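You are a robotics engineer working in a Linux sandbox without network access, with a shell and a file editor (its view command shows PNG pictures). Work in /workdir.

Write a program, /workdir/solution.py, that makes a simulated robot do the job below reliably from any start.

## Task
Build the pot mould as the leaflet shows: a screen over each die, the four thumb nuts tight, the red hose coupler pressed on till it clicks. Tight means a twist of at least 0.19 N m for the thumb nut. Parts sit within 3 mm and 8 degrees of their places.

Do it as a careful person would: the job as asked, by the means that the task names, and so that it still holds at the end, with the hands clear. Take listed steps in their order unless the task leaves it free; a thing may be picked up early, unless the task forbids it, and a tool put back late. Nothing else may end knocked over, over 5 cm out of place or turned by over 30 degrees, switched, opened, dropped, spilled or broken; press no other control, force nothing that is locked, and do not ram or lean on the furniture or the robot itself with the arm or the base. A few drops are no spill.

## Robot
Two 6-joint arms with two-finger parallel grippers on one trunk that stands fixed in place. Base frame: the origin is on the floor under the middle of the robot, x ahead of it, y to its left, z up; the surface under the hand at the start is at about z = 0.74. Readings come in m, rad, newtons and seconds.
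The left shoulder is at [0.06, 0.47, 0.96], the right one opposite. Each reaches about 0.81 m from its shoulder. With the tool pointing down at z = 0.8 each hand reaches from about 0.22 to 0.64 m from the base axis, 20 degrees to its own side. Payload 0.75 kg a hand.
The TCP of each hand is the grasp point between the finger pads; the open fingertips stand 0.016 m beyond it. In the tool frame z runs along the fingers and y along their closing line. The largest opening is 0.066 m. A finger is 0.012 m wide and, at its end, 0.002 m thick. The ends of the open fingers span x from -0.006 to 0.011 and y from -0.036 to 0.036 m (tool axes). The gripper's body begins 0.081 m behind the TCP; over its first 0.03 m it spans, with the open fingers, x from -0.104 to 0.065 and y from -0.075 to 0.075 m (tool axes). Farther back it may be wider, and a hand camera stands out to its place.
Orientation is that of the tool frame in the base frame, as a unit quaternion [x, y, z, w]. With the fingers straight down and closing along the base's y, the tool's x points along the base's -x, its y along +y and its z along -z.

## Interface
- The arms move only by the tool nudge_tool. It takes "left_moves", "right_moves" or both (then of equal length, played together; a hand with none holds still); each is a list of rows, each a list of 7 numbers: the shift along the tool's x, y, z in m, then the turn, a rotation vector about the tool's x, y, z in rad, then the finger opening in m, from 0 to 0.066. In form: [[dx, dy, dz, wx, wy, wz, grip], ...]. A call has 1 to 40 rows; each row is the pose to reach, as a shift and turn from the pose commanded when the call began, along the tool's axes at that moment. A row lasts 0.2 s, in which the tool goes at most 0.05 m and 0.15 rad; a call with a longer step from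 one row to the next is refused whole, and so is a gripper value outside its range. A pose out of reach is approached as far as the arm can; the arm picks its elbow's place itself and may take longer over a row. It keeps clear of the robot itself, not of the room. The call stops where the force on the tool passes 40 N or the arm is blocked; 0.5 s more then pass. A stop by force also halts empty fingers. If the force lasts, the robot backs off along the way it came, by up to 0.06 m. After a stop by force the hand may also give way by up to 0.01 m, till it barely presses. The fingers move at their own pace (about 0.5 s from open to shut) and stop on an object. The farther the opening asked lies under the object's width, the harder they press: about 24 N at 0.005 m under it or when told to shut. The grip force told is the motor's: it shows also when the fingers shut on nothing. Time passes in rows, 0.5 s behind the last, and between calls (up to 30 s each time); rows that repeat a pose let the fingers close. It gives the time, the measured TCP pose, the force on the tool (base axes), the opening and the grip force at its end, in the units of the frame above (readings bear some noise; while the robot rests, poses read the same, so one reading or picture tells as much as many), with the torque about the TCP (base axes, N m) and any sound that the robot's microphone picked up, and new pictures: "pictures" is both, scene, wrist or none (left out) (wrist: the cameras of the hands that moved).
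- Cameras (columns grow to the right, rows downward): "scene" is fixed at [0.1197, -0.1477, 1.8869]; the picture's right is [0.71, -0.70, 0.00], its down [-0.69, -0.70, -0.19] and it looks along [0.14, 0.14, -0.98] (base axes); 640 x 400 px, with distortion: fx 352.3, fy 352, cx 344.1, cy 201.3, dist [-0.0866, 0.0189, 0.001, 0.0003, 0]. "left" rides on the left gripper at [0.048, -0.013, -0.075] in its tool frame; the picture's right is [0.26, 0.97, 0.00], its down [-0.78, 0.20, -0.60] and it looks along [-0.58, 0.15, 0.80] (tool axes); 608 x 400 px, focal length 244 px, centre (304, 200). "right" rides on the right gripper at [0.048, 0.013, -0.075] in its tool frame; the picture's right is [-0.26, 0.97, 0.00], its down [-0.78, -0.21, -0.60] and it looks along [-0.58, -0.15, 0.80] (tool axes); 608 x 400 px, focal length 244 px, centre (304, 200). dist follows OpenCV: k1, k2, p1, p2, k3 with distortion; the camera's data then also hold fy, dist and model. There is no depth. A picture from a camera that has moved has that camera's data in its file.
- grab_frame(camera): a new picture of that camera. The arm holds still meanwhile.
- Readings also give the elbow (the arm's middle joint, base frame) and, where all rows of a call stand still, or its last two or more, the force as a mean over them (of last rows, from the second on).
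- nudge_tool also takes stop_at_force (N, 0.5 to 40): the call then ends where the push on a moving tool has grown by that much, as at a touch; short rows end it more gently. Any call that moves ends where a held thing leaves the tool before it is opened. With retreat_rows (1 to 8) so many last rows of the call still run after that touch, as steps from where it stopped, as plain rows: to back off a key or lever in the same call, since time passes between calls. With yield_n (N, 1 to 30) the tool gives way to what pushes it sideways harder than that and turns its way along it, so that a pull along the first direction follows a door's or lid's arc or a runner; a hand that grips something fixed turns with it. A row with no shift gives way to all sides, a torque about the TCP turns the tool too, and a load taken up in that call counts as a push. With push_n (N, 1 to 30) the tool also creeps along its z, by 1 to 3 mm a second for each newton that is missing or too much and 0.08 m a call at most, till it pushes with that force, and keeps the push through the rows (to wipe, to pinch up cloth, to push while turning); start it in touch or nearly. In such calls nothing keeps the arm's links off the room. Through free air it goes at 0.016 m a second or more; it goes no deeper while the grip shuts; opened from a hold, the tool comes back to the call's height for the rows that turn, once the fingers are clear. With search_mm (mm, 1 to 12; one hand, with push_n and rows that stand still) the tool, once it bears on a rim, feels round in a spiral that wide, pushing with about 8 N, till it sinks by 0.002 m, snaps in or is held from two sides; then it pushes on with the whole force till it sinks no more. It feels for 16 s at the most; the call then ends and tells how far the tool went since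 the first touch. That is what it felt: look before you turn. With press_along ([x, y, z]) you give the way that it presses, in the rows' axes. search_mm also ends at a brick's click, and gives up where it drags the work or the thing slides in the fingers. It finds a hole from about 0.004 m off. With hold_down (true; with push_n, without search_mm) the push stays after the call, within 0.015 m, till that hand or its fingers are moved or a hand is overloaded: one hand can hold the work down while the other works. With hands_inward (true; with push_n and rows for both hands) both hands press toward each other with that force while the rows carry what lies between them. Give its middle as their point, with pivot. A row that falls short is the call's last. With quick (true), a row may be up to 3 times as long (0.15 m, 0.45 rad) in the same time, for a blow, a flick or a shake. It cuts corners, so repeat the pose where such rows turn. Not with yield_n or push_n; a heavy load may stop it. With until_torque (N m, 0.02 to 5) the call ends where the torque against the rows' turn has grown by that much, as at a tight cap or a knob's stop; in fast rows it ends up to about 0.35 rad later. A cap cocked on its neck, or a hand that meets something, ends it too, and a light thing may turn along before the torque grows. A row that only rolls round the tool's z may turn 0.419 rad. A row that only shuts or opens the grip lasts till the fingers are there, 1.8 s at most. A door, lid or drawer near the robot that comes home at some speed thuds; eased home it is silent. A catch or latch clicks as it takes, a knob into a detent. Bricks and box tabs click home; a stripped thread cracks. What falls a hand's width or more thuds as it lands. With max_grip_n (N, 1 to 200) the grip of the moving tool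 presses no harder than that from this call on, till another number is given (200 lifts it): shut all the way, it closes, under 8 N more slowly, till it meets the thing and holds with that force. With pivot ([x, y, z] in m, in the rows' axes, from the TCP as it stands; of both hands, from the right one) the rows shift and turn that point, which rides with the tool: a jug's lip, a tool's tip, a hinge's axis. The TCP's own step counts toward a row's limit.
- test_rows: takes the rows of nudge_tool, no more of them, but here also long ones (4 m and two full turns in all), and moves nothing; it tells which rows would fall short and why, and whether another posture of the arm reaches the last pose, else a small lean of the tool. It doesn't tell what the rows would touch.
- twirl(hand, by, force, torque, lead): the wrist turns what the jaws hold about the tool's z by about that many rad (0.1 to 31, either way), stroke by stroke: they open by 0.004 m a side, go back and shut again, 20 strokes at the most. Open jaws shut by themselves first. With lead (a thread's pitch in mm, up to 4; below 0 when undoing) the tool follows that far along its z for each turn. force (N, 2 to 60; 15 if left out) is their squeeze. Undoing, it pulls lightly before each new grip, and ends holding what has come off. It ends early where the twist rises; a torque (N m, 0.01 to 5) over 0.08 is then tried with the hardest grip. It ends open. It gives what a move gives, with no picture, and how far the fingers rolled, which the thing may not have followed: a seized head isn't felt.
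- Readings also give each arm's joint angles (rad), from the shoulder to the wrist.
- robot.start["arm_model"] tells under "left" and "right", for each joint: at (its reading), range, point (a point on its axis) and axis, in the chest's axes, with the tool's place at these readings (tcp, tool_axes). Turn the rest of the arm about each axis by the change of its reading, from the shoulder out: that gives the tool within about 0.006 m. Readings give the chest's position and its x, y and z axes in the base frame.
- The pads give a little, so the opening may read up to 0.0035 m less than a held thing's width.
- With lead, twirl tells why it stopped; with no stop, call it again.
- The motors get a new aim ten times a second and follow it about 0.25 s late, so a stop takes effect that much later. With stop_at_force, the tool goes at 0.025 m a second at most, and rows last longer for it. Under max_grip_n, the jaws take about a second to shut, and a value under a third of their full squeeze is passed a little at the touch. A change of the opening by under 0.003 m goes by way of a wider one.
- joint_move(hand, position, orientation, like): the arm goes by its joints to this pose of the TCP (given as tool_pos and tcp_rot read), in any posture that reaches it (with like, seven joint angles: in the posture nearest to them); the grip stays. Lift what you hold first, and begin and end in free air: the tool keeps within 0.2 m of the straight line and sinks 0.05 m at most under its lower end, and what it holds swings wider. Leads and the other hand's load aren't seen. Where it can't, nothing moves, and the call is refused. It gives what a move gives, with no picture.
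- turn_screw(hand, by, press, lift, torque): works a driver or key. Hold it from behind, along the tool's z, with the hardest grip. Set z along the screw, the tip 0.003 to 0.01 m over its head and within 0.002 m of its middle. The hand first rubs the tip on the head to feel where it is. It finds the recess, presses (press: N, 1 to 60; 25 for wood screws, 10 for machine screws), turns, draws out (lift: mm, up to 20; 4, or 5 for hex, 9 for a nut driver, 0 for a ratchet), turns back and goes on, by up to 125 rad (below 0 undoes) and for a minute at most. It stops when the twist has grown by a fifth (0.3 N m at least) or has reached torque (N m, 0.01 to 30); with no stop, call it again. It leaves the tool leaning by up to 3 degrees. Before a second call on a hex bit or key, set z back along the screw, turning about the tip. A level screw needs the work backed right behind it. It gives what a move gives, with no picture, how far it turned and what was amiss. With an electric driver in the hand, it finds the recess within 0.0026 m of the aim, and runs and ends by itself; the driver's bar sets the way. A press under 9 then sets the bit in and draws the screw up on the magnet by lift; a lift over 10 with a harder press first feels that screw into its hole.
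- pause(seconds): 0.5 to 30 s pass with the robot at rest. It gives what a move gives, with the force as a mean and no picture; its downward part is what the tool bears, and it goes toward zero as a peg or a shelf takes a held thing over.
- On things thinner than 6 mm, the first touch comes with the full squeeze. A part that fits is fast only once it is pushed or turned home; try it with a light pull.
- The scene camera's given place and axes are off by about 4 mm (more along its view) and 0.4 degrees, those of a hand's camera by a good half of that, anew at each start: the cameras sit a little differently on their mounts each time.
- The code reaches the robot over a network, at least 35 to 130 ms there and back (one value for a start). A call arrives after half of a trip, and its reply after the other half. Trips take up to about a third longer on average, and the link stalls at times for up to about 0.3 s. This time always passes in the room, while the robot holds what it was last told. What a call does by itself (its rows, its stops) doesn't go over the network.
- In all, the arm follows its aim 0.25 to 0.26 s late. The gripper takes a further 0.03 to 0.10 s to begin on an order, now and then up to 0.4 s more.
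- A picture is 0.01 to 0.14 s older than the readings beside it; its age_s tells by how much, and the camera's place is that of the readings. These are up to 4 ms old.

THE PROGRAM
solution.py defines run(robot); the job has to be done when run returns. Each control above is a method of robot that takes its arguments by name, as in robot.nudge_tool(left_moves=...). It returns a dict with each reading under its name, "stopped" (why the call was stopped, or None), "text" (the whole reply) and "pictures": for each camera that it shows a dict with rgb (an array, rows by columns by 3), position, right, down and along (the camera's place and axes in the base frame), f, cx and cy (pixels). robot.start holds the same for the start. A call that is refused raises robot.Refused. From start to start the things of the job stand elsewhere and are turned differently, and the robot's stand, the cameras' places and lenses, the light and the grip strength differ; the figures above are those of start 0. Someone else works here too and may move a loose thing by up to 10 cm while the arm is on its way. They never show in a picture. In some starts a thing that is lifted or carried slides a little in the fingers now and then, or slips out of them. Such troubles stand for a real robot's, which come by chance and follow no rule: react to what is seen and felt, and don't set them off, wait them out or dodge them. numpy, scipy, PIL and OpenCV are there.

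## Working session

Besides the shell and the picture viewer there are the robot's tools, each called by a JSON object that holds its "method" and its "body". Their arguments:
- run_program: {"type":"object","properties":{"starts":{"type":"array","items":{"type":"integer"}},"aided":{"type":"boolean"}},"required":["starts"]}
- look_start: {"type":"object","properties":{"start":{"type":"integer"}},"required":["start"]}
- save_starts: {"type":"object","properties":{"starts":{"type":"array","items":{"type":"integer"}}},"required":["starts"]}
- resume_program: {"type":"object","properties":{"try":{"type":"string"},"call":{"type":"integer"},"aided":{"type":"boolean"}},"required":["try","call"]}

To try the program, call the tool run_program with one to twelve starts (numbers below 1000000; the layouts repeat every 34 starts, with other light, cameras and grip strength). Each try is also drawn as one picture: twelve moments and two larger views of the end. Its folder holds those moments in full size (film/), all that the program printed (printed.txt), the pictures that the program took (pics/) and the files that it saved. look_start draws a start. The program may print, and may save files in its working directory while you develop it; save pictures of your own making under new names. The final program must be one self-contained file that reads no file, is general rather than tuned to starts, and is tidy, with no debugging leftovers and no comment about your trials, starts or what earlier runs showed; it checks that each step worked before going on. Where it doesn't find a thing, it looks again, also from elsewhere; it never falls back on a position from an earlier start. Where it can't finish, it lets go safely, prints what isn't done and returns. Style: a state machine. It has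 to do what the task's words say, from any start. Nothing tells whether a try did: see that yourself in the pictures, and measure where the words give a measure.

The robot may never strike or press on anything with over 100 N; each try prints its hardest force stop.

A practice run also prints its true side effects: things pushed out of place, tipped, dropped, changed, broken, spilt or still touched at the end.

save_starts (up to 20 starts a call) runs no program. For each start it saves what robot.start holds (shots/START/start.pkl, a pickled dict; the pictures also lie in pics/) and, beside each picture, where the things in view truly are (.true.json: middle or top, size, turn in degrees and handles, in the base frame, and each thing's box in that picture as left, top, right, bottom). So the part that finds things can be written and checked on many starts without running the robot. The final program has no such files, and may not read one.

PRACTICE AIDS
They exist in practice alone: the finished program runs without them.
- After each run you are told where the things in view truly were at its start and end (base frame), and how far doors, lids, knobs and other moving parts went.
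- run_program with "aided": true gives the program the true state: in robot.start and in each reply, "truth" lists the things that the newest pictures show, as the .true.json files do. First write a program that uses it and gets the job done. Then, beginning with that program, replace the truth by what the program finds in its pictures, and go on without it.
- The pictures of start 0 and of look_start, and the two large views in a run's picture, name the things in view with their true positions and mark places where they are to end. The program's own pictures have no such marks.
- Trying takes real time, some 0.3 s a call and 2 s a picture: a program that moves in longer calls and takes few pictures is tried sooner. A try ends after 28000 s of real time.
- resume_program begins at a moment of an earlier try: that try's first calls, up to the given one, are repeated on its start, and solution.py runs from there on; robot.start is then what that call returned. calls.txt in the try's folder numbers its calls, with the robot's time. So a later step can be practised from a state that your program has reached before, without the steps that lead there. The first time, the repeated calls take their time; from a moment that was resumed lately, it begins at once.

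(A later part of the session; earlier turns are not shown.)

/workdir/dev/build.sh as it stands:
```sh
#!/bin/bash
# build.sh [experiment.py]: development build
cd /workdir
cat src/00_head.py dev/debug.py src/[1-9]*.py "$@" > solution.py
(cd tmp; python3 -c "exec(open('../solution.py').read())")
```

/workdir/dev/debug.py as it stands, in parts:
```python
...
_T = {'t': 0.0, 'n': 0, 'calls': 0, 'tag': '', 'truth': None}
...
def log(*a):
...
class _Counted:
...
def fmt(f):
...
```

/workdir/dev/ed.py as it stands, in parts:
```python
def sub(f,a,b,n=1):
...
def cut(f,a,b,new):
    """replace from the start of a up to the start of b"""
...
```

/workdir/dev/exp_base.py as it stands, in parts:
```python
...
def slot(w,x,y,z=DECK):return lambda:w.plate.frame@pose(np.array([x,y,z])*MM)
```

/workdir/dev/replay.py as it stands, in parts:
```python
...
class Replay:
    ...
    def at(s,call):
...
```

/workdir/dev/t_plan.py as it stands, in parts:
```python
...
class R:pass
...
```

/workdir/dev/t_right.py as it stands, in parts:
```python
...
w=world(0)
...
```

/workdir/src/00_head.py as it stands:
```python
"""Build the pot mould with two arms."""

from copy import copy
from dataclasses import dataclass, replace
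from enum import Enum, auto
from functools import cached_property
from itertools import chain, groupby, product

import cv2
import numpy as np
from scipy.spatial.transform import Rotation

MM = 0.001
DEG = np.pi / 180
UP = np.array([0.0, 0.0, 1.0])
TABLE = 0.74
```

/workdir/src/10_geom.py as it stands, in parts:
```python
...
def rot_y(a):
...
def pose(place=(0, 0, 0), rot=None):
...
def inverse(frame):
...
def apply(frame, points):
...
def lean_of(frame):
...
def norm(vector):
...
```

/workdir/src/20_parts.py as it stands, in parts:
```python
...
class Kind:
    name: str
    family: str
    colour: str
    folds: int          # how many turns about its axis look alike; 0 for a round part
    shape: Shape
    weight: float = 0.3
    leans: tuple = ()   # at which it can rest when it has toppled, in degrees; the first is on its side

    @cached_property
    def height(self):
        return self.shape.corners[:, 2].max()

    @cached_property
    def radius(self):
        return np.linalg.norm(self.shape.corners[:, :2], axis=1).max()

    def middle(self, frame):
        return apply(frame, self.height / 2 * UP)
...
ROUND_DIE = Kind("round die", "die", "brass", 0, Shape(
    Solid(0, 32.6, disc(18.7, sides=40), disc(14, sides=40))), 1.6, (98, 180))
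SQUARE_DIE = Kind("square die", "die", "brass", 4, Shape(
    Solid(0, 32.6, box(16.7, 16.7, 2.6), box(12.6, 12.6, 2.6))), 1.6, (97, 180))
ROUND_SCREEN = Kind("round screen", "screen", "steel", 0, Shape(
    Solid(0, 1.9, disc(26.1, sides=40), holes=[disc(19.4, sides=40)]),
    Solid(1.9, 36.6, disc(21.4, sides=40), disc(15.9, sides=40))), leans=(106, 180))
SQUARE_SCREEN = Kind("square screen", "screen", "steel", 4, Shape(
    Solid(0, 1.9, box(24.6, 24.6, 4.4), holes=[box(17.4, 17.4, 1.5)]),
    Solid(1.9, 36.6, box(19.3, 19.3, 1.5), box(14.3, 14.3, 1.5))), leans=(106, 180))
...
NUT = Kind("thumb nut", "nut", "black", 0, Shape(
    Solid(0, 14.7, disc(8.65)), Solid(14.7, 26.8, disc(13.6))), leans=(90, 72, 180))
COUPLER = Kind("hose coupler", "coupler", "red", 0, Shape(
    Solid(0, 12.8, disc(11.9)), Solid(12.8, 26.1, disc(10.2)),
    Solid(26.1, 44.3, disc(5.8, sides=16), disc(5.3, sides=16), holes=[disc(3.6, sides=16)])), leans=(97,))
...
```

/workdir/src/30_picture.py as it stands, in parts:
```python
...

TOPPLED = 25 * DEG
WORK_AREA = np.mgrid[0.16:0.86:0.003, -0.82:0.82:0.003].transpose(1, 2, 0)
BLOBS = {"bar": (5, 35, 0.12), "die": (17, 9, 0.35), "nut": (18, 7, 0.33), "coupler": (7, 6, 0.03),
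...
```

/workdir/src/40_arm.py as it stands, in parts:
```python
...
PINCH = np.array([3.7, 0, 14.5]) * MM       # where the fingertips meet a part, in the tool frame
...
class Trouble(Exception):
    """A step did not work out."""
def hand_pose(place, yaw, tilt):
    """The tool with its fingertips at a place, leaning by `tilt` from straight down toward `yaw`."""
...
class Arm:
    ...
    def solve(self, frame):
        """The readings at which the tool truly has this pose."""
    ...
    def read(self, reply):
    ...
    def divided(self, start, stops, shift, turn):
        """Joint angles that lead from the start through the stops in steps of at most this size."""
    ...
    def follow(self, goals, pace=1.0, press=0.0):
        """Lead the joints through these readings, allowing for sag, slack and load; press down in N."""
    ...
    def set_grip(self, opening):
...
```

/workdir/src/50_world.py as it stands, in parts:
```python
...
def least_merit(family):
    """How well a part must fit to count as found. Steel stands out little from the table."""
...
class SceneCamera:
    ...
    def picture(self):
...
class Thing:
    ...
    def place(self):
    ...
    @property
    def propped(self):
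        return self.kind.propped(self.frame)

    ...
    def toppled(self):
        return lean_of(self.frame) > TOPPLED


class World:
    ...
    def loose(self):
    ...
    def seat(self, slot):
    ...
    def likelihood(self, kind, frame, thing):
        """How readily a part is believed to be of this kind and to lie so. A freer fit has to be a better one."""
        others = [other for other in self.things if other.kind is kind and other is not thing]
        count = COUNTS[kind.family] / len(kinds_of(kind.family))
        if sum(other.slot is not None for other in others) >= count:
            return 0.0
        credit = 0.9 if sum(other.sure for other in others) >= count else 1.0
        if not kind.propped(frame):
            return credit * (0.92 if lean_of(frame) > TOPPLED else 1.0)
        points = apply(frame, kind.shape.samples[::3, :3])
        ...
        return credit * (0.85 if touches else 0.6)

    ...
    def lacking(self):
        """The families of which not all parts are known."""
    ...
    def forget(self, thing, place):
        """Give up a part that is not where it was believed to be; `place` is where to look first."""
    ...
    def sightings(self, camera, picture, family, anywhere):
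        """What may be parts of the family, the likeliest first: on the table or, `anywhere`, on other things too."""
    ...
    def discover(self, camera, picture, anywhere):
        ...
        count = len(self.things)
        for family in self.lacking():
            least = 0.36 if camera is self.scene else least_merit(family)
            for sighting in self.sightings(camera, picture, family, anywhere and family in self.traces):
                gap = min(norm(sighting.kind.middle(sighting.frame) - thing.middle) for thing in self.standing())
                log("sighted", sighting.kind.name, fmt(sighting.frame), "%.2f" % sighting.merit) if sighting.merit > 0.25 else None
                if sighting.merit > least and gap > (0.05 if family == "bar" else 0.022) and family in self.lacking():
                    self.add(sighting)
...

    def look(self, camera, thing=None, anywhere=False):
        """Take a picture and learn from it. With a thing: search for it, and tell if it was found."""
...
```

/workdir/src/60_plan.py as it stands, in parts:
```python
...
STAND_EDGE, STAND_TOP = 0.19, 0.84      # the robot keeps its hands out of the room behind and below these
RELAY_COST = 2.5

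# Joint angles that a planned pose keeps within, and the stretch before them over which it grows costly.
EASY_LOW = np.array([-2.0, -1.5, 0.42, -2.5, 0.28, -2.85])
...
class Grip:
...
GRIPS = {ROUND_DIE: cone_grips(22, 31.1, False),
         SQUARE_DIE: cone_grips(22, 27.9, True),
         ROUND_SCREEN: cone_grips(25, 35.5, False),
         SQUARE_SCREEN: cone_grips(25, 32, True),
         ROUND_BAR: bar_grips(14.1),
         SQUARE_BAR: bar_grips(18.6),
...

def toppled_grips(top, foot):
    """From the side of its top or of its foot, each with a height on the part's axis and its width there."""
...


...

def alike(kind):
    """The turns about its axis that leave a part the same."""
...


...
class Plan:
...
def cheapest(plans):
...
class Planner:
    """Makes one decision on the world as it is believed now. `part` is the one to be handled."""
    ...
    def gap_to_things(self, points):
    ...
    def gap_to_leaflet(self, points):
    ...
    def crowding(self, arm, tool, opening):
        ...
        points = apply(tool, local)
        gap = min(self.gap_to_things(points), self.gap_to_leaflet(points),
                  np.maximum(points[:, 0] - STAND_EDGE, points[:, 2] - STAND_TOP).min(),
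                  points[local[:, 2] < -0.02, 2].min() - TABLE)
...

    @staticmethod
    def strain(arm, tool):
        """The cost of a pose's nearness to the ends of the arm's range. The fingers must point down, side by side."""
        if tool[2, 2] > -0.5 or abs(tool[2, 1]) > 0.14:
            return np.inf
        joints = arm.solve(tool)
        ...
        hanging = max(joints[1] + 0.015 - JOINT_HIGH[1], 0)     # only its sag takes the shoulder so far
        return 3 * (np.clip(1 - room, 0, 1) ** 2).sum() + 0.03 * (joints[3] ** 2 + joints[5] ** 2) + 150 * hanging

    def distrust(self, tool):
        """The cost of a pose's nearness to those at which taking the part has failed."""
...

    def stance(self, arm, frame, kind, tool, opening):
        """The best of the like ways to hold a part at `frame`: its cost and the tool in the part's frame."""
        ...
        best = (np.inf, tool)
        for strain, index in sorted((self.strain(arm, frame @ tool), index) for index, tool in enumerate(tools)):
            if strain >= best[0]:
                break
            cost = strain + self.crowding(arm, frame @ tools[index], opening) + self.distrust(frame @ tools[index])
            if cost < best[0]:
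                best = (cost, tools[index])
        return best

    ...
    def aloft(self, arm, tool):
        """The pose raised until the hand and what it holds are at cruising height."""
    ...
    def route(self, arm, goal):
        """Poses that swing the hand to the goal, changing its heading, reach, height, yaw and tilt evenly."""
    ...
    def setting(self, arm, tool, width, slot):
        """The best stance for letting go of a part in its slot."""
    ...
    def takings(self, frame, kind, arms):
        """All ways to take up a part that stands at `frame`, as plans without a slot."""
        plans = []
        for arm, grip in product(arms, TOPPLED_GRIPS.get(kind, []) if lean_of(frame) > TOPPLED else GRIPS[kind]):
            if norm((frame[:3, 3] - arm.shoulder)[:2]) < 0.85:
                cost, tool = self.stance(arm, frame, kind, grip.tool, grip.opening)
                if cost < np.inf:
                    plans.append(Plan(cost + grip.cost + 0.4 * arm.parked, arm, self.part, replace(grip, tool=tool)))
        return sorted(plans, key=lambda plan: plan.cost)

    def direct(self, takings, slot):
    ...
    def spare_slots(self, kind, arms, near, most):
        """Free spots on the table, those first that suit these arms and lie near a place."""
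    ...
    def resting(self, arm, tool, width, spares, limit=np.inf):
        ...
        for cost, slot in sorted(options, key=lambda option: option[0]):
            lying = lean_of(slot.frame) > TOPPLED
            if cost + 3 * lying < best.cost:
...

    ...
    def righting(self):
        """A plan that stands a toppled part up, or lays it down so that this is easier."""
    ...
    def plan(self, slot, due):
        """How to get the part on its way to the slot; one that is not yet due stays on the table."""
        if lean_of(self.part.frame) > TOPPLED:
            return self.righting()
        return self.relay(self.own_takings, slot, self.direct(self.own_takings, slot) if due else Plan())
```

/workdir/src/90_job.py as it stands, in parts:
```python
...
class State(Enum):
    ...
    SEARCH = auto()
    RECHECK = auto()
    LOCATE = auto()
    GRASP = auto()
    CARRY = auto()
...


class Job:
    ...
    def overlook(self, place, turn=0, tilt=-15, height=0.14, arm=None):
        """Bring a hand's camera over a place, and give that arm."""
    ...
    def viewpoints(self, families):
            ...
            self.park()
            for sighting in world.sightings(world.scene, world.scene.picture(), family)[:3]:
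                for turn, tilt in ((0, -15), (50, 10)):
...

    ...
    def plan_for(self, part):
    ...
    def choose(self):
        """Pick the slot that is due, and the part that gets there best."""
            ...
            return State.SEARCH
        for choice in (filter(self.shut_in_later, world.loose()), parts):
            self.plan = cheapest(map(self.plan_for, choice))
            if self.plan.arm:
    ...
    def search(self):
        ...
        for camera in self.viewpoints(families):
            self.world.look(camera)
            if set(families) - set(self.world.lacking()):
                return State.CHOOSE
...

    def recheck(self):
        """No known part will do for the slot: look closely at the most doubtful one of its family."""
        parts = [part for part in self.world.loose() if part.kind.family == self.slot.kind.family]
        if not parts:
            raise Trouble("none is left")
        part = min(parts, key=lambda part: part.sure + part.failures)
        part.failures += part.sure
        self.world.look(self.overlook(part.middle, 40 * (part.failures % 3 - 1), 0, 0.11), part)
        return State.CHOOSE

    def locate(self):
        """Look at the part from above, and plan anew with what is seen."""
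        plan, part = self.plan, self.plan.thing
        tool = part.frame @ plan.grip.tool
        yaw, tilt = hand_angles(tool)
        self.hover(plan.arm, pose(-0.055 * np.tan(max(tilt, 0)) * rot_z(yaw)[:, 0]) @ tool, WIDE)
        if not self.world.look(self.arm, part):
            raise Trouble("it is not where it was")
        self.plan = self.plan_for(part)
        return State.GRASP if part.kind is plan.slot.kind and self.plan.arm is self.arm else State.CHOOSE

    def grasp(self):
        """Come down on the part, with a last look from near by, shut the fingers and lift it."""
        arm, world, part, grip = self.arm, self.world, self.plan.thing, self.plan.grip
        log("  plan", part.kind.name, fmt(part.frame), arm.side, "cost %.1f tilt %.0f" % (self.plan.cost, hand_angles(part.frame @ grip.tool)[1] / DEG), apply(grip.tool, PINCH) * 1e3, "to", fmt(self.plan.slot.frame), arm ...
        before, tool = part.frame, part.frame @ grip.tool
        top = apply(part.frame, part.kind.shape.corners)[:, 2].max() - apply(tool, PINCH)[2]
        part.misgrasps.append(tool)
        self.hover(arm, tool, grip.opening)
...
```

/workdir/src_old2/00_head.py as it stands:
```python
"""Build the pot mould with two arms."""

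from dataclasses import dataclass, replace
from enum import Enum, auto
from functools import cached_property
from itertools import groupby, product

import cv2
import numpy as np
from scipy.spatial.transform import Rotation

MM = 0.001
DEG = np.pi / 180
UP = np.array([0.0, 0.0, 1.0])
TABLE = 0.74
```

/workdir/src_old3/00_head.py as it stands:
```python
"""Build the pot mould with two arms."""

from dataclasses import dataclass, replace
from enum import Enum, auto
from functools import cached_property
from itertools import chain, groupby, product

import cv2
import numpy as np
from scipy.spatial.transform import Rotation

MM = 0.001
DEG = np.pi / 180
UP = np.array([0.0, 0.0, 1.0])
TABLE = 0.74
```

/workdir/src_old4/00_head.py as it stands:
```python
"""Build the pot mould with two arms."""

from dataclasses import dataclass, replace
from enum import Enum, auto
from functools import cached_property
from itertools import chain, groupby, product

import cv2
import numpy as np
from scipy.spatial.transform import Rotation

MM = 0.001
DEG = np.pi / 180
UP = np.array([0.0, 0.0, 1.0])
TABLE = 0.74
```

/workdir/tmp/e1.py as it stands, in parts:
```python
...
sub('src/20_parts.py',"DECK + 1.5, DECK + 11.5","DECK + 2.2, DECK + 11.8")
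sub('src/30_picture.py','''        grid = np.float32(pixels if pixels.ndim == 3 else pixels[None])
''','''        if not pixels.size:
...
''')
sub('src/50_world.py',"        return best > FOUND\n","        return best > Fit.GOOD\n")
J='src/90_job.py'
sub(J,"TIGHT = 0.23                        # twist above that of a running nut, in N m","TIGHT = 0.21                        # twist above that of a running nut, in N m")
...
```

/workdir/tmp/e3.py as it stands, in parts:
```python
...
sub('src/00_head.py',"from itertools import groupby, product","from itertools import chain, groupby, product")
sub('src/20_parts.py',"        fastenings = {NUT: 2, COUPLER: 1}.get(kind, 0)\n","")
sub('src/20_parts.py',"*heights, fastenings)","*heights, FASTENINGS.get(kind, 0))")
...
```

```bash
cd /workdir && cat > tmp/e.py <<'EOF'
from ed import *
P='src/30_picture.py'; W='src/50_world.py'; L='src/60_plan.py'; J='src/90_job.py'; K='src/20_parts.py'
sub(W,'''            least = 0.36 if camera is self.scene else least_merit(family)
            for sighting in self.sightings(camera, picture, family, anywhere and family in self.traces):
''','''            for sighting in self.sightings(camera, picture, family, anywhere and family in self.traces):
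                least = 0.36 if camera is self.scene else least_merit(family)
                least += 0.05 * sighting.kind.propped(sighting.frame)
''')
cut(L,'def toppled_grips','def alike','''def toppled_grips(kind, top, foot):
    """From the side of its top or of its foot, each with a height on its axis and its width there; or by its ends."""
    found = [Grip(hand_pose(height * MM * UP, 0, sign * tilt * DEG), width * MM, 0.0)
             for (height, width), tilts in ((top, range(42, 100, 6)), (foot, range(102, 163, 6)))
             for sign, tilt in product((1, -1), tilts)]
    lying = pose(kind.height / 2 * UP, rot_y(-90 * DEG))
    found += [Grip(lying @ hand_pose((0, 0, 0), yaw * DEG, tilt * DEG), kind.height, 3.0)
              for yaw, tilt in product((90, -90), (-40, -20, 0, 20, 40) if kind.folds else [0])]
    return [replace(grip, tool=grip.tool @ pose(3 * MM * UP)) for grip in found]


TOPPLED_GRIPS = {kind: toppled_grips(kind, top, foot) for kind, top, foot in (
    (ROUND_DIE, (18, 32.5), (11, 34.5)), (SQUARE_DIE, (18, 29.5), (11, 31.5)),
    (ROUND_SCREEN, (23, 36.5), (1, 52.2)), (SQUARE_SCREEN, (23, 33.5), (1, 49.2)),
    (NUT, (21, 27.2), (5, 17.3)), (COUPLER, (21, 20.4), (7, 23.8)))}


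''')
sub(L,'''        gap = min(self.gap_to_things(points), self.gap_to_leaflet(points),
''','''        if points[:, 2].min() < TABLE - 2 * MM:
            return np.inf
        gap = min(self.gap_to_things(points), self.gap_to_leaflet(points),
''')
sub(L,'''    def strain(arm, tool):
        """The cost of a pose's nearness to the ends of the arm's range. The fingers must point down, side by side."""
        if tool[2, 2] > -0.5 or abs(tool[2, 1]) > 0.14:
''','''    def strain(arm, tool, slant=LEVEL):
        """The cost of a pose's nearness to the ends of the arm's range, and of a slant of the closing line."""
        if tool[2, 2] > -0.5 or abs(tool[2, 1]) > slant:
''')
sub(L,'''        return 3 * (np.clip(1 - room, 0, 1) ** 2).sum() + 0.03 * (joints[3] ** 2 + joints[5] ** 2) + 150 * hanging
''','''        return (3 * (np.clip(1 - room, 0, 1) ** 2).sum() + 0.03 * (joints[3] ** 2 + joints[5] ** 2)
                + 150 * hanging + 20 * max(abs(tool[2, 1]) - LEVEL, 0))
''')
sub(L,'RELAY_COST = 2.5\n','RELAY_COST = 2.5\nLEVEL = 0.14                # the slant up to which the fingers count as side by side\n')
sub(L,'def stance(self, arm, frame, kind, tool, opening):','def stance(self, arm, frame, kind, tool, opening, slant=LEVEL):')
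sub(L,'''        for strain, index in sorted((self.strain(arm, frame @ tool), index) for index, tool in enumerate(tools)):
''','''        strains = [self.strain(arm, frame @ tool, slant) for tool in tools]
        for strain, tool in sorted(zip(strains, tools), key=lambda pair: pair[0]):
''')
sub(L,'''frame @ tools[index], opening) + self.distrust(frame @ tools[index])''','''frame @ tool, opening) + self.distrust(frame @ tool)''')
sub(L,'best = (cost, tools[index])','best = (cost, tool)')
sub(L,'''        plans = []
        for arm, grip in product(arms, TOPPLED_GRIPS.get(kind, []) if lean_of(frame) > TOPPLED else GRIPS[kind]):
            if norm((frame[:3, 3] - arm.shoulder)[:2]) < 0.85:
                cost, tool = self.stance(arm, frame, kind, grip.tool, grip.opening)
''','''        plans = []
        for arm, grip in product(arms, TOPPLED_GRIPS[kind] if kind.toppled(frame) else GRIPS[kind]):
            if norm((frame[:3, 3] - arm.shoulder)[:2]) < 0.85:
                cost, tool = self.stance(arm, frame, kind, grip.tool, grip.opening, slant=0.55)
''')
sub(L,'''    @cached_property
    def own_takings''','''    def clearing(self, place):
        """A plan that takes the part out of the way of a place."""
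        return cheapest(self.direct([plan for plan in self.own_takings if plan.arm is arm], spare)
                        for arm in self.world.arms
                        for spare in self.spare_slots(self.part.kind, [arm], self.part.place, 12)
                        if norm(self.world.seat(spare)[:3, 3] - place) > self.part.kind.radius + 0.08)

    @cached_property
    def own_takings''')
sub(L,'        if lean_of(self.part.frame) > TOPPLED:\n','        if self.part.toppled:\n')
sub(L,'lying = lean_of(slot.frame) > TOPPLED','lying = kind.toppled(slot.frame)')
sub(W,'        return lean_of(self.frame) > TOPPLED','        return self.kind.toppled(self.frame)')
sub(W,'0.92 if lean_of(frame) > TOPPLED else','0.92 if kind.toppled(frame) else')
sub(P,'TOPPLED = 25 * DEG\n','')
sub(K,'''    def propped(self''','''    def toppled(self, frame):
        return bool(self.leans) and lean_of(frame) > 32 * DEG

    def propped(self''')
sub(L,'plans.append(Plan(cost + grip.cost + 0.4 * arm.parked, arm,','cost += grip.cost + (0.4 + 0.6 * self.part.failures) * arm.parked\n                    plans.append(Plan(cost, arm,')
sub(J,'''        for choice in (filter(self.shut_in_later, world.loose()), parts):
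''','''        fallen = [part for part in world.loose()
                  if part.propped or part.toppled and part.kind.family == slot.kind.family and not parts]
        for choice in (fallen, filter(self.shut_in_later, world.loose()), parts):
''')
cut(J,'    def recheck(self','    def locate','''    def recheck(self):
        """No known part will do for the slot: look closely at the most doubtful one of its family."""
        world, kind = self.world, self.slot.kind
        parts = [part for part in world.loose() if part.kind.family == kind.family]
        if not parts:
            raise Trouble("none is left")
        part = min(parts, key=lambda part: part.sure + part.failures - 10 * (part.kind is kind))
        part.failures += part.sure
        seen = world.look(self.overlook(part.middle, 40 * (part.failures % 3 - 1), 0, 0.11), part)
        if seen and part.kind is kind and not self.plan_for(part).arm:
            self.plan = Plan(thing=part)
            return State.MAKE_ROOM
        return State.CHOOSE

    def make_room(self):
        """No hand gets at the part: move a neighbour away, or else look for the part anew."""
        world, part = self.world, self.plan.thing
        gaps = {other: other.kind.shape.gaps(apply(inverse(other.frame), [part.middle]))[0]
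                for other in world.loose() if other is not part}
        for other in sorted((other for other in gaps if gaps[other] < part.kind.radius + 0.04), key=gaps.get):
            planner = Planner(world, other)
            self.plan = planner.righting() if other.toppled else planner.clearing(part.middle)
            if self.plan.arm:
                return State.GRASP
        world.forget(part, part.middle)
        raise Trouble("no hand gets at it")

''')
sub(J,'    RECHECK = auto()\n','    RECHECK = auto()\n    MAKE_ROOM = auto()\n')
sub(J,'''        return State.GRASP if part.kind is plan.slot.kind and self.plan.arm is self.arm else State.CHOOSE
''','''        if part.kind is plan.slot.kind and self.plan.arm is self.arm:
            return State.GRASP
        part.failures += part.kind is plan.slot.kind
        return State.CHOOSE
''')
sub(J,'''            self.world.look(camera)
            if set(families)''','''            self.world.look(camera, anywhere=True)
            if set(families)''')
sub(J,'world.scene.picture(), family)[:3]','world.scene.picture(), family, family in world.traces)[:3]')
EOF
PYTHONPATH=dev python3 tmp/e.py; cat dev/t_plan.py dev/t_right.py; export OMP_NUM_THREADS=1; python3 dev/t_det.py 0 1 2 3 4 5 6 7 8 9 10 11 12 13 14 15 16 2>&1 | cut -c1-150 > tmp/o1.txt & python3 dev/t_det.py 17 18 19 20 21 22 23 24 25 26 27 28 29 30 31 32 33 2>&1 | cut -c1-150 > tmp/o2.txt; wait; cat tmp/o1.txt tmp/o2.txt
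```

```text
import pickle,sys,time,glob,os
os.chdir('/workdir/tmp')
for f in ['../src/00_head.py','../dev/debug.py']+sorted(glob.glob('../src/[1-8]*.py')):exec(open(f).read())
L=pickle.load(open('layouts.pkl','rb'))
class R:pass
def world(n):
    r=R();r.start=pickle.load(open(f'../shots/{n}/start.pkl','rb'));w=World(r)
    w.plate=w.add(Sighting(BASE,L[n][0],1))
    for name,x,y,yaw in L[n][1]:
        k=[k for k in KINDS if k.name==name.replace(' clamp','').replace('red ','')]
        if k:w.add(Sighting(k[0],pose((x,y,TABLE),rot_z(yaw*DEG)),1))
        else:print('?',name)
    w.leaflet=find_leaflet(Picture(r.start['pictures']['scene']),w.plate.frame);w.mark_table();return w
if __name__=='__main__':
  for n in map(int,sys.argv[1:]):
    w=world(n);out=[];t0=time.time()
    for step in leaflet_steps():
        while step:
            slot=max(step,key=lambda s:min(norm(w.seat(s)[:3,3]-a.shoulder) for a in w.arms))
            c=[t for t in w.loose() if t.kind is slot.kind]
            if not c:
                t=w.add(Sighting(slot.kind,pose(),1));s=Planner(w,t).spare_slots(slot.kind,w.arms,w.plate.place,1);t.frame=w.seat(s[0]);c=[t];out.append('?')
            p=cheapest(Planner(w,t).plan(slot,True) for t in c)
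            if p.arm is None:out.append('%s:NONE'%slot.kind.name);t=c[0];p.slot=slot;p.thing=t
            else:
                pi=apply(p.grip.tool,PINCH)*1e3
                if p.cost-2.5*p.slot.spare>2.5 or slot.kind.family=='bar':out.append('%s%s:%s%.1f/t%.0f%s'%('RELAY-' if p.slot.spare else '',slot.kind.name[0]+slot.kind.family,p.arm.side[0],p.cost,hand_angles(p.grip.tool)[1]/DEG,'/o%.0f/w%.0f'%(abs(pi[1]),p.grip.width*1e3) if slot.kind.family in('bar','coupler') else ''))
            p.thing.frame=w.seat(p.slot)
            if not p.slot.spare:p.thing.slot=slot;step.remove(slot)
    print(n,w.plate.place[:2],'%.0fs'%(time.time()-t0),*out,flush=True)
import sys
sys.argv=sys.argv[:1]+[]; 
exec(open('/workdir/dev/t_plan.py').read().split("if __name__")[0])
w=world(0)
print(w.plate.place)
rng=np.random.default_rng(0)
for kind in (ROUND_DIE,SQUARE_DIE,ROUND_SCREEN,SQUARE_SCREEN,NUT,COUPLER):
    for lean in kind.sides+(180,):
        for yaw in ((0,90,180) if lean<180 else (20,)):
            t=[t for t in w.loose() if t.kind is kind][0]; keep=t.frame
            t.frame=kind.resting(np.r_[t.place[:2],TABLE],rot_z(yaw*DEG)@rot_y(lean*DEG))
            out=[];t0=time.time()
            for k in range(5):
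                if lean_of(t.frame)<TOPPLED:break
                p=Planner(w,t).righting()
                if not p.arm: out.append('NONE');break
                tool=t.frame@p.grip.tool
                seat=w.seat(p.slot)
                c,tl=Planner(w,t).setting(p.arm,p.grip.tool,p.grip.width,p.slot)
                out.append('%s c%.1f pick t%.0f h%.0f -> lean %.0f t%.0f'%(p.arm.side[0],p.cost,hand_angles(tool)[1]/DEG,apply(p.grip.tool,PINCH)[2]*1e3,lean_of(seat)/DEG,hand_angles(seat@tl)[1]/DEG))
                t.frame=seat
                if lean_of(seat)>TOPPLED:
                    a=seat[:3,2];t.frame=kind.resting(np.r_[kind.middle(seat)[:2],TABLE],rot_z(np.arctan2(a[1],a[0]))@rot_y(kind.sides[0]*DEG))
            print(kind.name,keep[:2,3],lean,yaw,'%.1fs'%(time.time()-t0),' | '.join(out),flush=True)
            t.frame=keep
0 0.53 ['die', 'screen']  b66 b58 d78 d71 d73X n94? n91 n84? n65? c42? s64 s37 9s
1 0.50 ['die', 'coupler', 'screen']  b79 b64 d88 d86 d80 d64 n89? n91 n83? n63? s72 s60 s48 s46 s42? 9s
2 0.42 ['coupler', 'screen']  b80 b74 d90 d85 d82 d78 d78 d79 n88? n87 n85 n66? s65 s48 s50 s36X 9s
3 0.45 ['die', 'coupler', 'screen']  b77 b75 d86 d86 d80 d80 n92? n85? n92 n86 s61 s55 s40X s37? 9s
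4 0.62 ['die', 'screen']  b79 b68 d88 d78 d77 n91? n87 n89 n57? c46? s73 s73 s45 7s
5 0.59 ['bar', 'die', 'screen']  b80 d85 d80 d86 d79 d79 n85? n84? n85 n57? c36? s72 s60 7s
6 0.48 ['bar', 'coupler', 'screen']  b77 d89 d87 d87 d86 d77 d76 n86? n88? n88 n88 s53 s45 s42 s37 7s
7 0.45 ['bar', 'die', 'coupler']  b72 d86 d88 d82 d81 n92? n91? n63? n67? s70 s66 s62 s50 s41 s36X 8s
8 0.47 ['die', 'screen']  b75 b61 d85 d85 d85 d77 d75 n90? n89 n81 n47? c43? s43X s45 s43 6s
9 0.47 ['die', 'coupler', 'screen']  b77 b70 d78 d79X d71X n96 n95? n85? n80 s66 s63 s58 s43X s41 8s
10 0.56 ['die', 'nut']  b84 b81 d92 d88 d89 d86 d79 n88? n91 n65 c44? s77 s76 s67 s48 s49 s41X 8s
11 0.33 ['screen']  b79 b74 d89 d88 d81X d81X d81X d86 n71 n67? n71 n65? c60? s54 s50 s53 s42X s48 8s
12 0.37 ['coupler', 'screen']  b85 b64X d90 d89 d89 d85 d83 d80X n87 n77 n72? n67? s62 s44 s38 6s
13 0.60 ['die', 'coupler', 'screen']  b77 b68 d84 d81 n90 n89? n86 n83? s66 s45 s34 8s
14 0.54 ['die', 'nut', 'screen']  b79 b58 d88 d85 d85 d85 n85? n95 n64? c33? s49 s47 s44 8s
15 0.53 ['die', 'coupler', 'screen']  b76 b55 d89 d85 d71X n89 n73? n72? n38? s72 s71 s55 s44 s37 7s
16 0.49 ['die', 'coupler', 'screen']  b82 b75 d82 d79 d76 d78 d70 n80 n88? n82 n87? s71 s68 s67 s60 s48 8s
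17 0.52 ['die', 'coupler', 'screen']  b82 b55 d88 d76 d62 n90? n91 n88 n59? s70 s63 s47 9s
18 0.61 ['die', 'nut', 'coupler', 'screen']  b81 b75 d83 d84 d76 d78 n87 n68? s85 s67 s52 s48 s30X 9s
19 0.43 ['die', 'coupler', 'screen']  b81 b73 d86 d84 d78 d81 n89 n82? n63? n55 s65 s65 s58 s45? s38? 9s
20 0.58 ['die', 'nut', 'screen']  b78 b73 d90 d85 d83 d78 d72 n90 n89 n53? c41? s54 s52 s48 s51? 7s
21 0.43 ['coupler', 'screen']  b81 b73 d90 d90 d82 d82 d79 d70 n87 n83 n86? n84 s74 s43 s43? 8s
22 0.43 ['coupler', 'screen']  b79 b77 d89 d86 d84 d83 d78 d74X n88? n90 n88? n62 s53 s45 s44 s42? 8s
23 0.63 ['bar', 'die', 'screen']  b76 d85 d83 d81 n89? n92 n89 n68? c42? s74 s70 s54 7s
24 0.51 ['die', 'screen']  b79 b61 d82 d86 d81 d84 d67 n87? n90 n63 n60? c51? s66 s60 s50 s49 8s
25 0.58 ['die', 'screen']  b65 b50 d81 d88 d85 d70 n88 n94 n74? n85? c47? s78 s73 s46 8s
26 0.49 ['die', 'coupler']  b80 b66 d85 d81 d74X d55X n90 n91 n67? n50? s69 s63 s52 s42? s38 s36X 8s
27 0.45 ['die', 'screen']  b78 b76 d88 d86 d89 d80 n92 n88? n91 n90? c42? s48 s43 s39 8s
28 0.55 ['bar', 'die', 'coupler']  b78 d85 d75 d77 n86? n83? n56? n63X s79 s72 s63 s50 s47 s43 6s
29 0.40 ['screen']  b81 b78 d90 d90 d82 d83 d83 d80 n89 n88 n77? n59? c55? s53 s49 s43 s40 s40? 8s
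30 0.43 ['die', 'coupler', 'screen']  b82 b80 d85 d82 d80 d76 d62 n87 n88 n69? n55? s76 s64 s45 s45 s42? 7s
31 0.63 ['die', 'coupler']  b77 b79 d88 d89 d82 n95? n89? n88 n67? s76 s50 s50 s49? s49 s37X 6s
32 0.49 ['bar', 'die', 'coupler', 'screen']  b78 d85 d88 d84 d75 n88 n86? n89 n72? s62 s58 s44 7s
33 0.47 ['die', 'coupler', 'screen']  b78 b58 d71 d70 n83 n63 n59? n55? s51 s44 6s
```

```bash
cd /workdir && export OMP_NUM_THREADS=1; sed 's#\.\./src/#../src_old4/#g' dev/t_det.py > tmp/t_old.py; python3 tmp/t_old.py $(seq 0 16) > tmp/p1.txt 2>&1 & python3 tmp/t_old.py $(seq 17 33) > tmp/p2.txt 2>&1; wait; paste <(cat tmp/o1.txt tmp/o2.txt | sed 's/\[.*\]//' | awk '{print $1,$2,NF-3}') <(cat tmp/p1.txt tmp/p2.txt | sed 's/\[.*\]//' | awk '{print $2,NF-3}') | awk '$2!=$4 || $3!=$5' ; grep -h "^\[[0-9]* [0-9]*s\] plate" runs/02[04]_*/log.txt | awk '{printf "%.2f ",$4}'
```

```text
5 0.59 13	0.59 14
13 0.60 11	0.60 10
20 0.58 15	0.58 14
26 0.49 16	0.49 15
32 0.49 12	0.49 13
0.38 0.58 0.66 0.60 0.56 0.67 0.58 0.64 0.63 0.64 0.59 0.50 0.62 0.52 0.62 0.67 0.61 0.67 0.62 0.67 0.69 0.54 0.63 0.65 
```

```bash
cd /workdir && export OMP_NUM_THREADS=1; cat > tmp/r.py <<'EOF'
exec(open('/workdir/dev/replay.py').read())
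for spec in sys.argv[1:]:
    run,start,a,c=spec.split(':');R=Replay(run,start,int(a));j=R.job;w=R.w
    cam=R.at(int(c));w.look(cam,anywhere=True)
    t=time.time();j.sought=list(w.lacking());s=j.choose();p=j.plan
    print(spec,s,'%.1fs'%(time.time()-t),p.thing.kind.name,fmt(p.thing.frame),p.arm and p.arm.side,p.cost,p.slot and (p.slot.spare,fmt(p.slot.frame)),p.grip and ((p.thing.frame@p.grip.tool)[2,:3],p.grip.width))
EOF
python3 tmp/r.py 024:53:168:170 024:27:352:354 024:26:62:64 024:52:276:278 024:24:212:214 2>&1 | grep -v "^\["; sed -i 's/kind.sides+(180,)/kind.leans/; s/kind.sides\[0\]/kind.leans[0]/; s/lean_of(t.frame)<TOPPLED/not t.toppled/; s/lean_of(seat)>TOPPLED/kind.toppled(seat)/' dev/t_right.py; python3 dev/t_right.py | cut -c1-170
```

```text
024:53:168:170 State.LOCATE 0.2s round die (480.3 163.4 770.1 y-0.0 l1.8) left 0.02698943595609782 (False, '(32.0 60.0 32.0 y0.0 l0.0)') (array([-0.23,  0.02, -0.97]), 0.031100000000000003)
024:27:352:354 State.LOCATE 0.3s round screen (495.9 59.4 768.9 y-0.0 l0.7) left 0.1762984603689424 (False, '(32.0 -60.0 32.0 y0.0 l0.0)') (array([-0.27, -0.  , -0.96]), 0.035500000000000004)
024:26:62:64 State.LOCATE 0.3s round die (516.1 -28.5 770.9 y59.9 l0.5) right 0.09257125106291669 (False, '(32.0 60.0 32.0 y0.0 l0.0)') (array([-0.42,  0.01, -0.91]), 0.031100000000000003)
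024:52:276:278 State.LOCATE 0.1s round die (556.1 306.0 749.1 y0.0 l1.5) left 0.13429290896545337 (False, '(32.0 60.0 32.0 y0.0 l0.0)') (array([-0.4 , -0.01, -0.92]), 0.031100000000000003)
024:24:212:214 State.LOCATE 1.9s round die (558.3 33.8 741.7 y-0.1 l21.0) left 4.717130139627851 (True, '(-157.1 96.6 0.0 y-0.2 l0.0)') (array([-0.43, -0.09, -0.9 ]), 0.0296)
[0.43 0.03 0.74]
round die [0.6  0.21] 98 0 2.4s l c8.4 pick t4 h12 -> lean 96 t6 | l c2.6 pick t-38 h16 -> lean 6 t57
round die [0.6  0.21] 98 90 0.6s l c0.3 pick t50 h16 -> lean 0 t-48
round die [0.6  0.21] 98 180 0.6s l c1.9 pick t50 h16 -> lean 0 t-48
round die [0.6  0.21] 180 20 2.9s l c10.0 pick t54 h13 -> lean 96 t-30 | l c3.8 pick t38 h16 -> lean 12 t-48
square die [0.47 0.25] 97 0 0.7s l c2.8 pick t-31 h17 -> lean 12 t54
square die [0.47 0.25] 97 90 1.1s l c1.3 pick t49 h16 -> lean 0 t-48
square die [0.47 0.25] 97 180 1.1s l c3.9 pick t43 h16 -> lean 6 t-48
square die [0.47 0.25] 180 20 1.1s l c9.8 pick t-48 h13 -> lean 96 t36 | l c2.8 pick t-37 h16 -> lean 6 t54
round screen [ 0.29 -0.46] 106 0 1.4s r c1.6 pick t-46 h22 -> lean 0 t60
round screen [ 0.29 -0.46] 106 90 1.6s r c1.6 pick t-46 h22 -> lean 0 t60
round screen [ 0.29 -0.46] 106 180 3.7s r c10.8 pick t-2 h2 -> lean 108 t-0 | r c3.7 pick t-46 h22 -> lean 0 t60
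round screen [ 0.29 -0.46] 180 20 2.0s r c8.5 pick t-54 h3 -> lean 108 t18 | r c1.6 pick t-46 h22 -> lean 0 t60
square screen [ 0.36 -0.2 ] 106 0 0.9s r c1.7 pick t-46 h22 -> lean 0 t60
square screen [ 0.36 -0.2 ] 106 90 0.9s r c4.5 pick t-40 h22 -> lean 12 t54
square screen [ 0.36 -0.2 ] 106 180 1.0s r c3.8 pick t40 h22 -> lean 12 t-54
square screen [ 0.36 -0.2 ] 180 20 1.4s r c10.1 pick t-54 h3 -> lean 108 t18 | r c2.2 pick t-46 h22 -> lean 0 t60
thumb nut [0.33 0.24] 90 0 3.6s l c1.9 pick t-36 h19 -> lean 0 t54
thumb nut [0.33 0.24] 90 90 4.8s l c1.5 pick t-42 h19 -> lean 0 t48
thumb nut [0.33 0.24] 90 180 2.3s l c3.6 pick t36 h19 -> lean 6 t-48
thumb nut [0.33 0.24] 72 0 4.2s l c1.0 pick t-30 h19 -> lean 0 t42
thumb nut [0.33 0.24] 72 90 2.7s l c1.4 pick t-30 h19 -> lean 0 t42
thumb nut [0.33 0.24] 72 180 1.6s l c2.2 pick t30 h19 -> lean 0 t-42
thumb nut [0.33 0.24] 180 20 5.7s l c11.8 pick t-48 h7 -> lean 96 t36 | l c3.6 pick t-48 h19 -> lean 0 t42
hose coupler [0.25 0.01] 97 0 2.9s l c2.6 pick t-31 h20 -> lean 12 t56
hose coupler [0.25 0.01] 97 90 3.5s l c3.8 pick t43 h19 -> lean 6 t-48
hose coupler [0.25 0.01] 97 180 3.3s r c10.2 pick t-7 h21 -> lean 96 t-6 | r c3.3 pick t-31 h20 -> lean 12 t54
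```

```bash
cd /workdir && cat > dev/exp12.py <<'EOF'



class Exp(Job):
    def carry(s):
        arm, part = s.arm, s.arm.held
        if not s.plan.slot.spare and s.slot not in s.dropped:
            s.dropped.append(s.slot)
            if s.rng.random() < {'nut': .4, 'coupler': .7, 'bar': .5, 'die': .15}.get(part.kind.family, .3):
                mode = s.rng.random()
                if mode < .7:
                    p = Planner(s.world, part); c, tool = p.setting(arm, inverse(part.frame), arm.opening, s.slot)
                    R = p.route(arm, p.aloft(arm, s.world.seat(s.slot) @ tool))
                    Q = arm.divided(arm.joints, [arm.solve(f) for f in R], .01, .1)
                    arm.follow(Q[:1 + int(len(Q) * s.rng.uniform(.3, 1))][::-3][::-1], .7)
                arm.set_grip(arm.opening + .006); arm.set_grip(0)
                log('DROP', part.kind.name, apply(inverse(s.world.plate.frame) @ arm.tool, PINCH))
                s.slot.tries -= 1
                return State.RECOVER
        return super().carry()
    def screw(s):
        s.slot.fastenings = 0
        return State.RELEASE
    def nut_height(s): return 0.0
def run(robot):
    robot=_Counted(robot);j=Exp(robot);j.dropped=[];_T['limit']=2700
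    j.rng=np.random.default_rng(int(robot.start['left_tool_pos'][0]*1e4))
    j.run()
EOF
dev/build.sh dev/exp12.py
```

```text
(no output)
```

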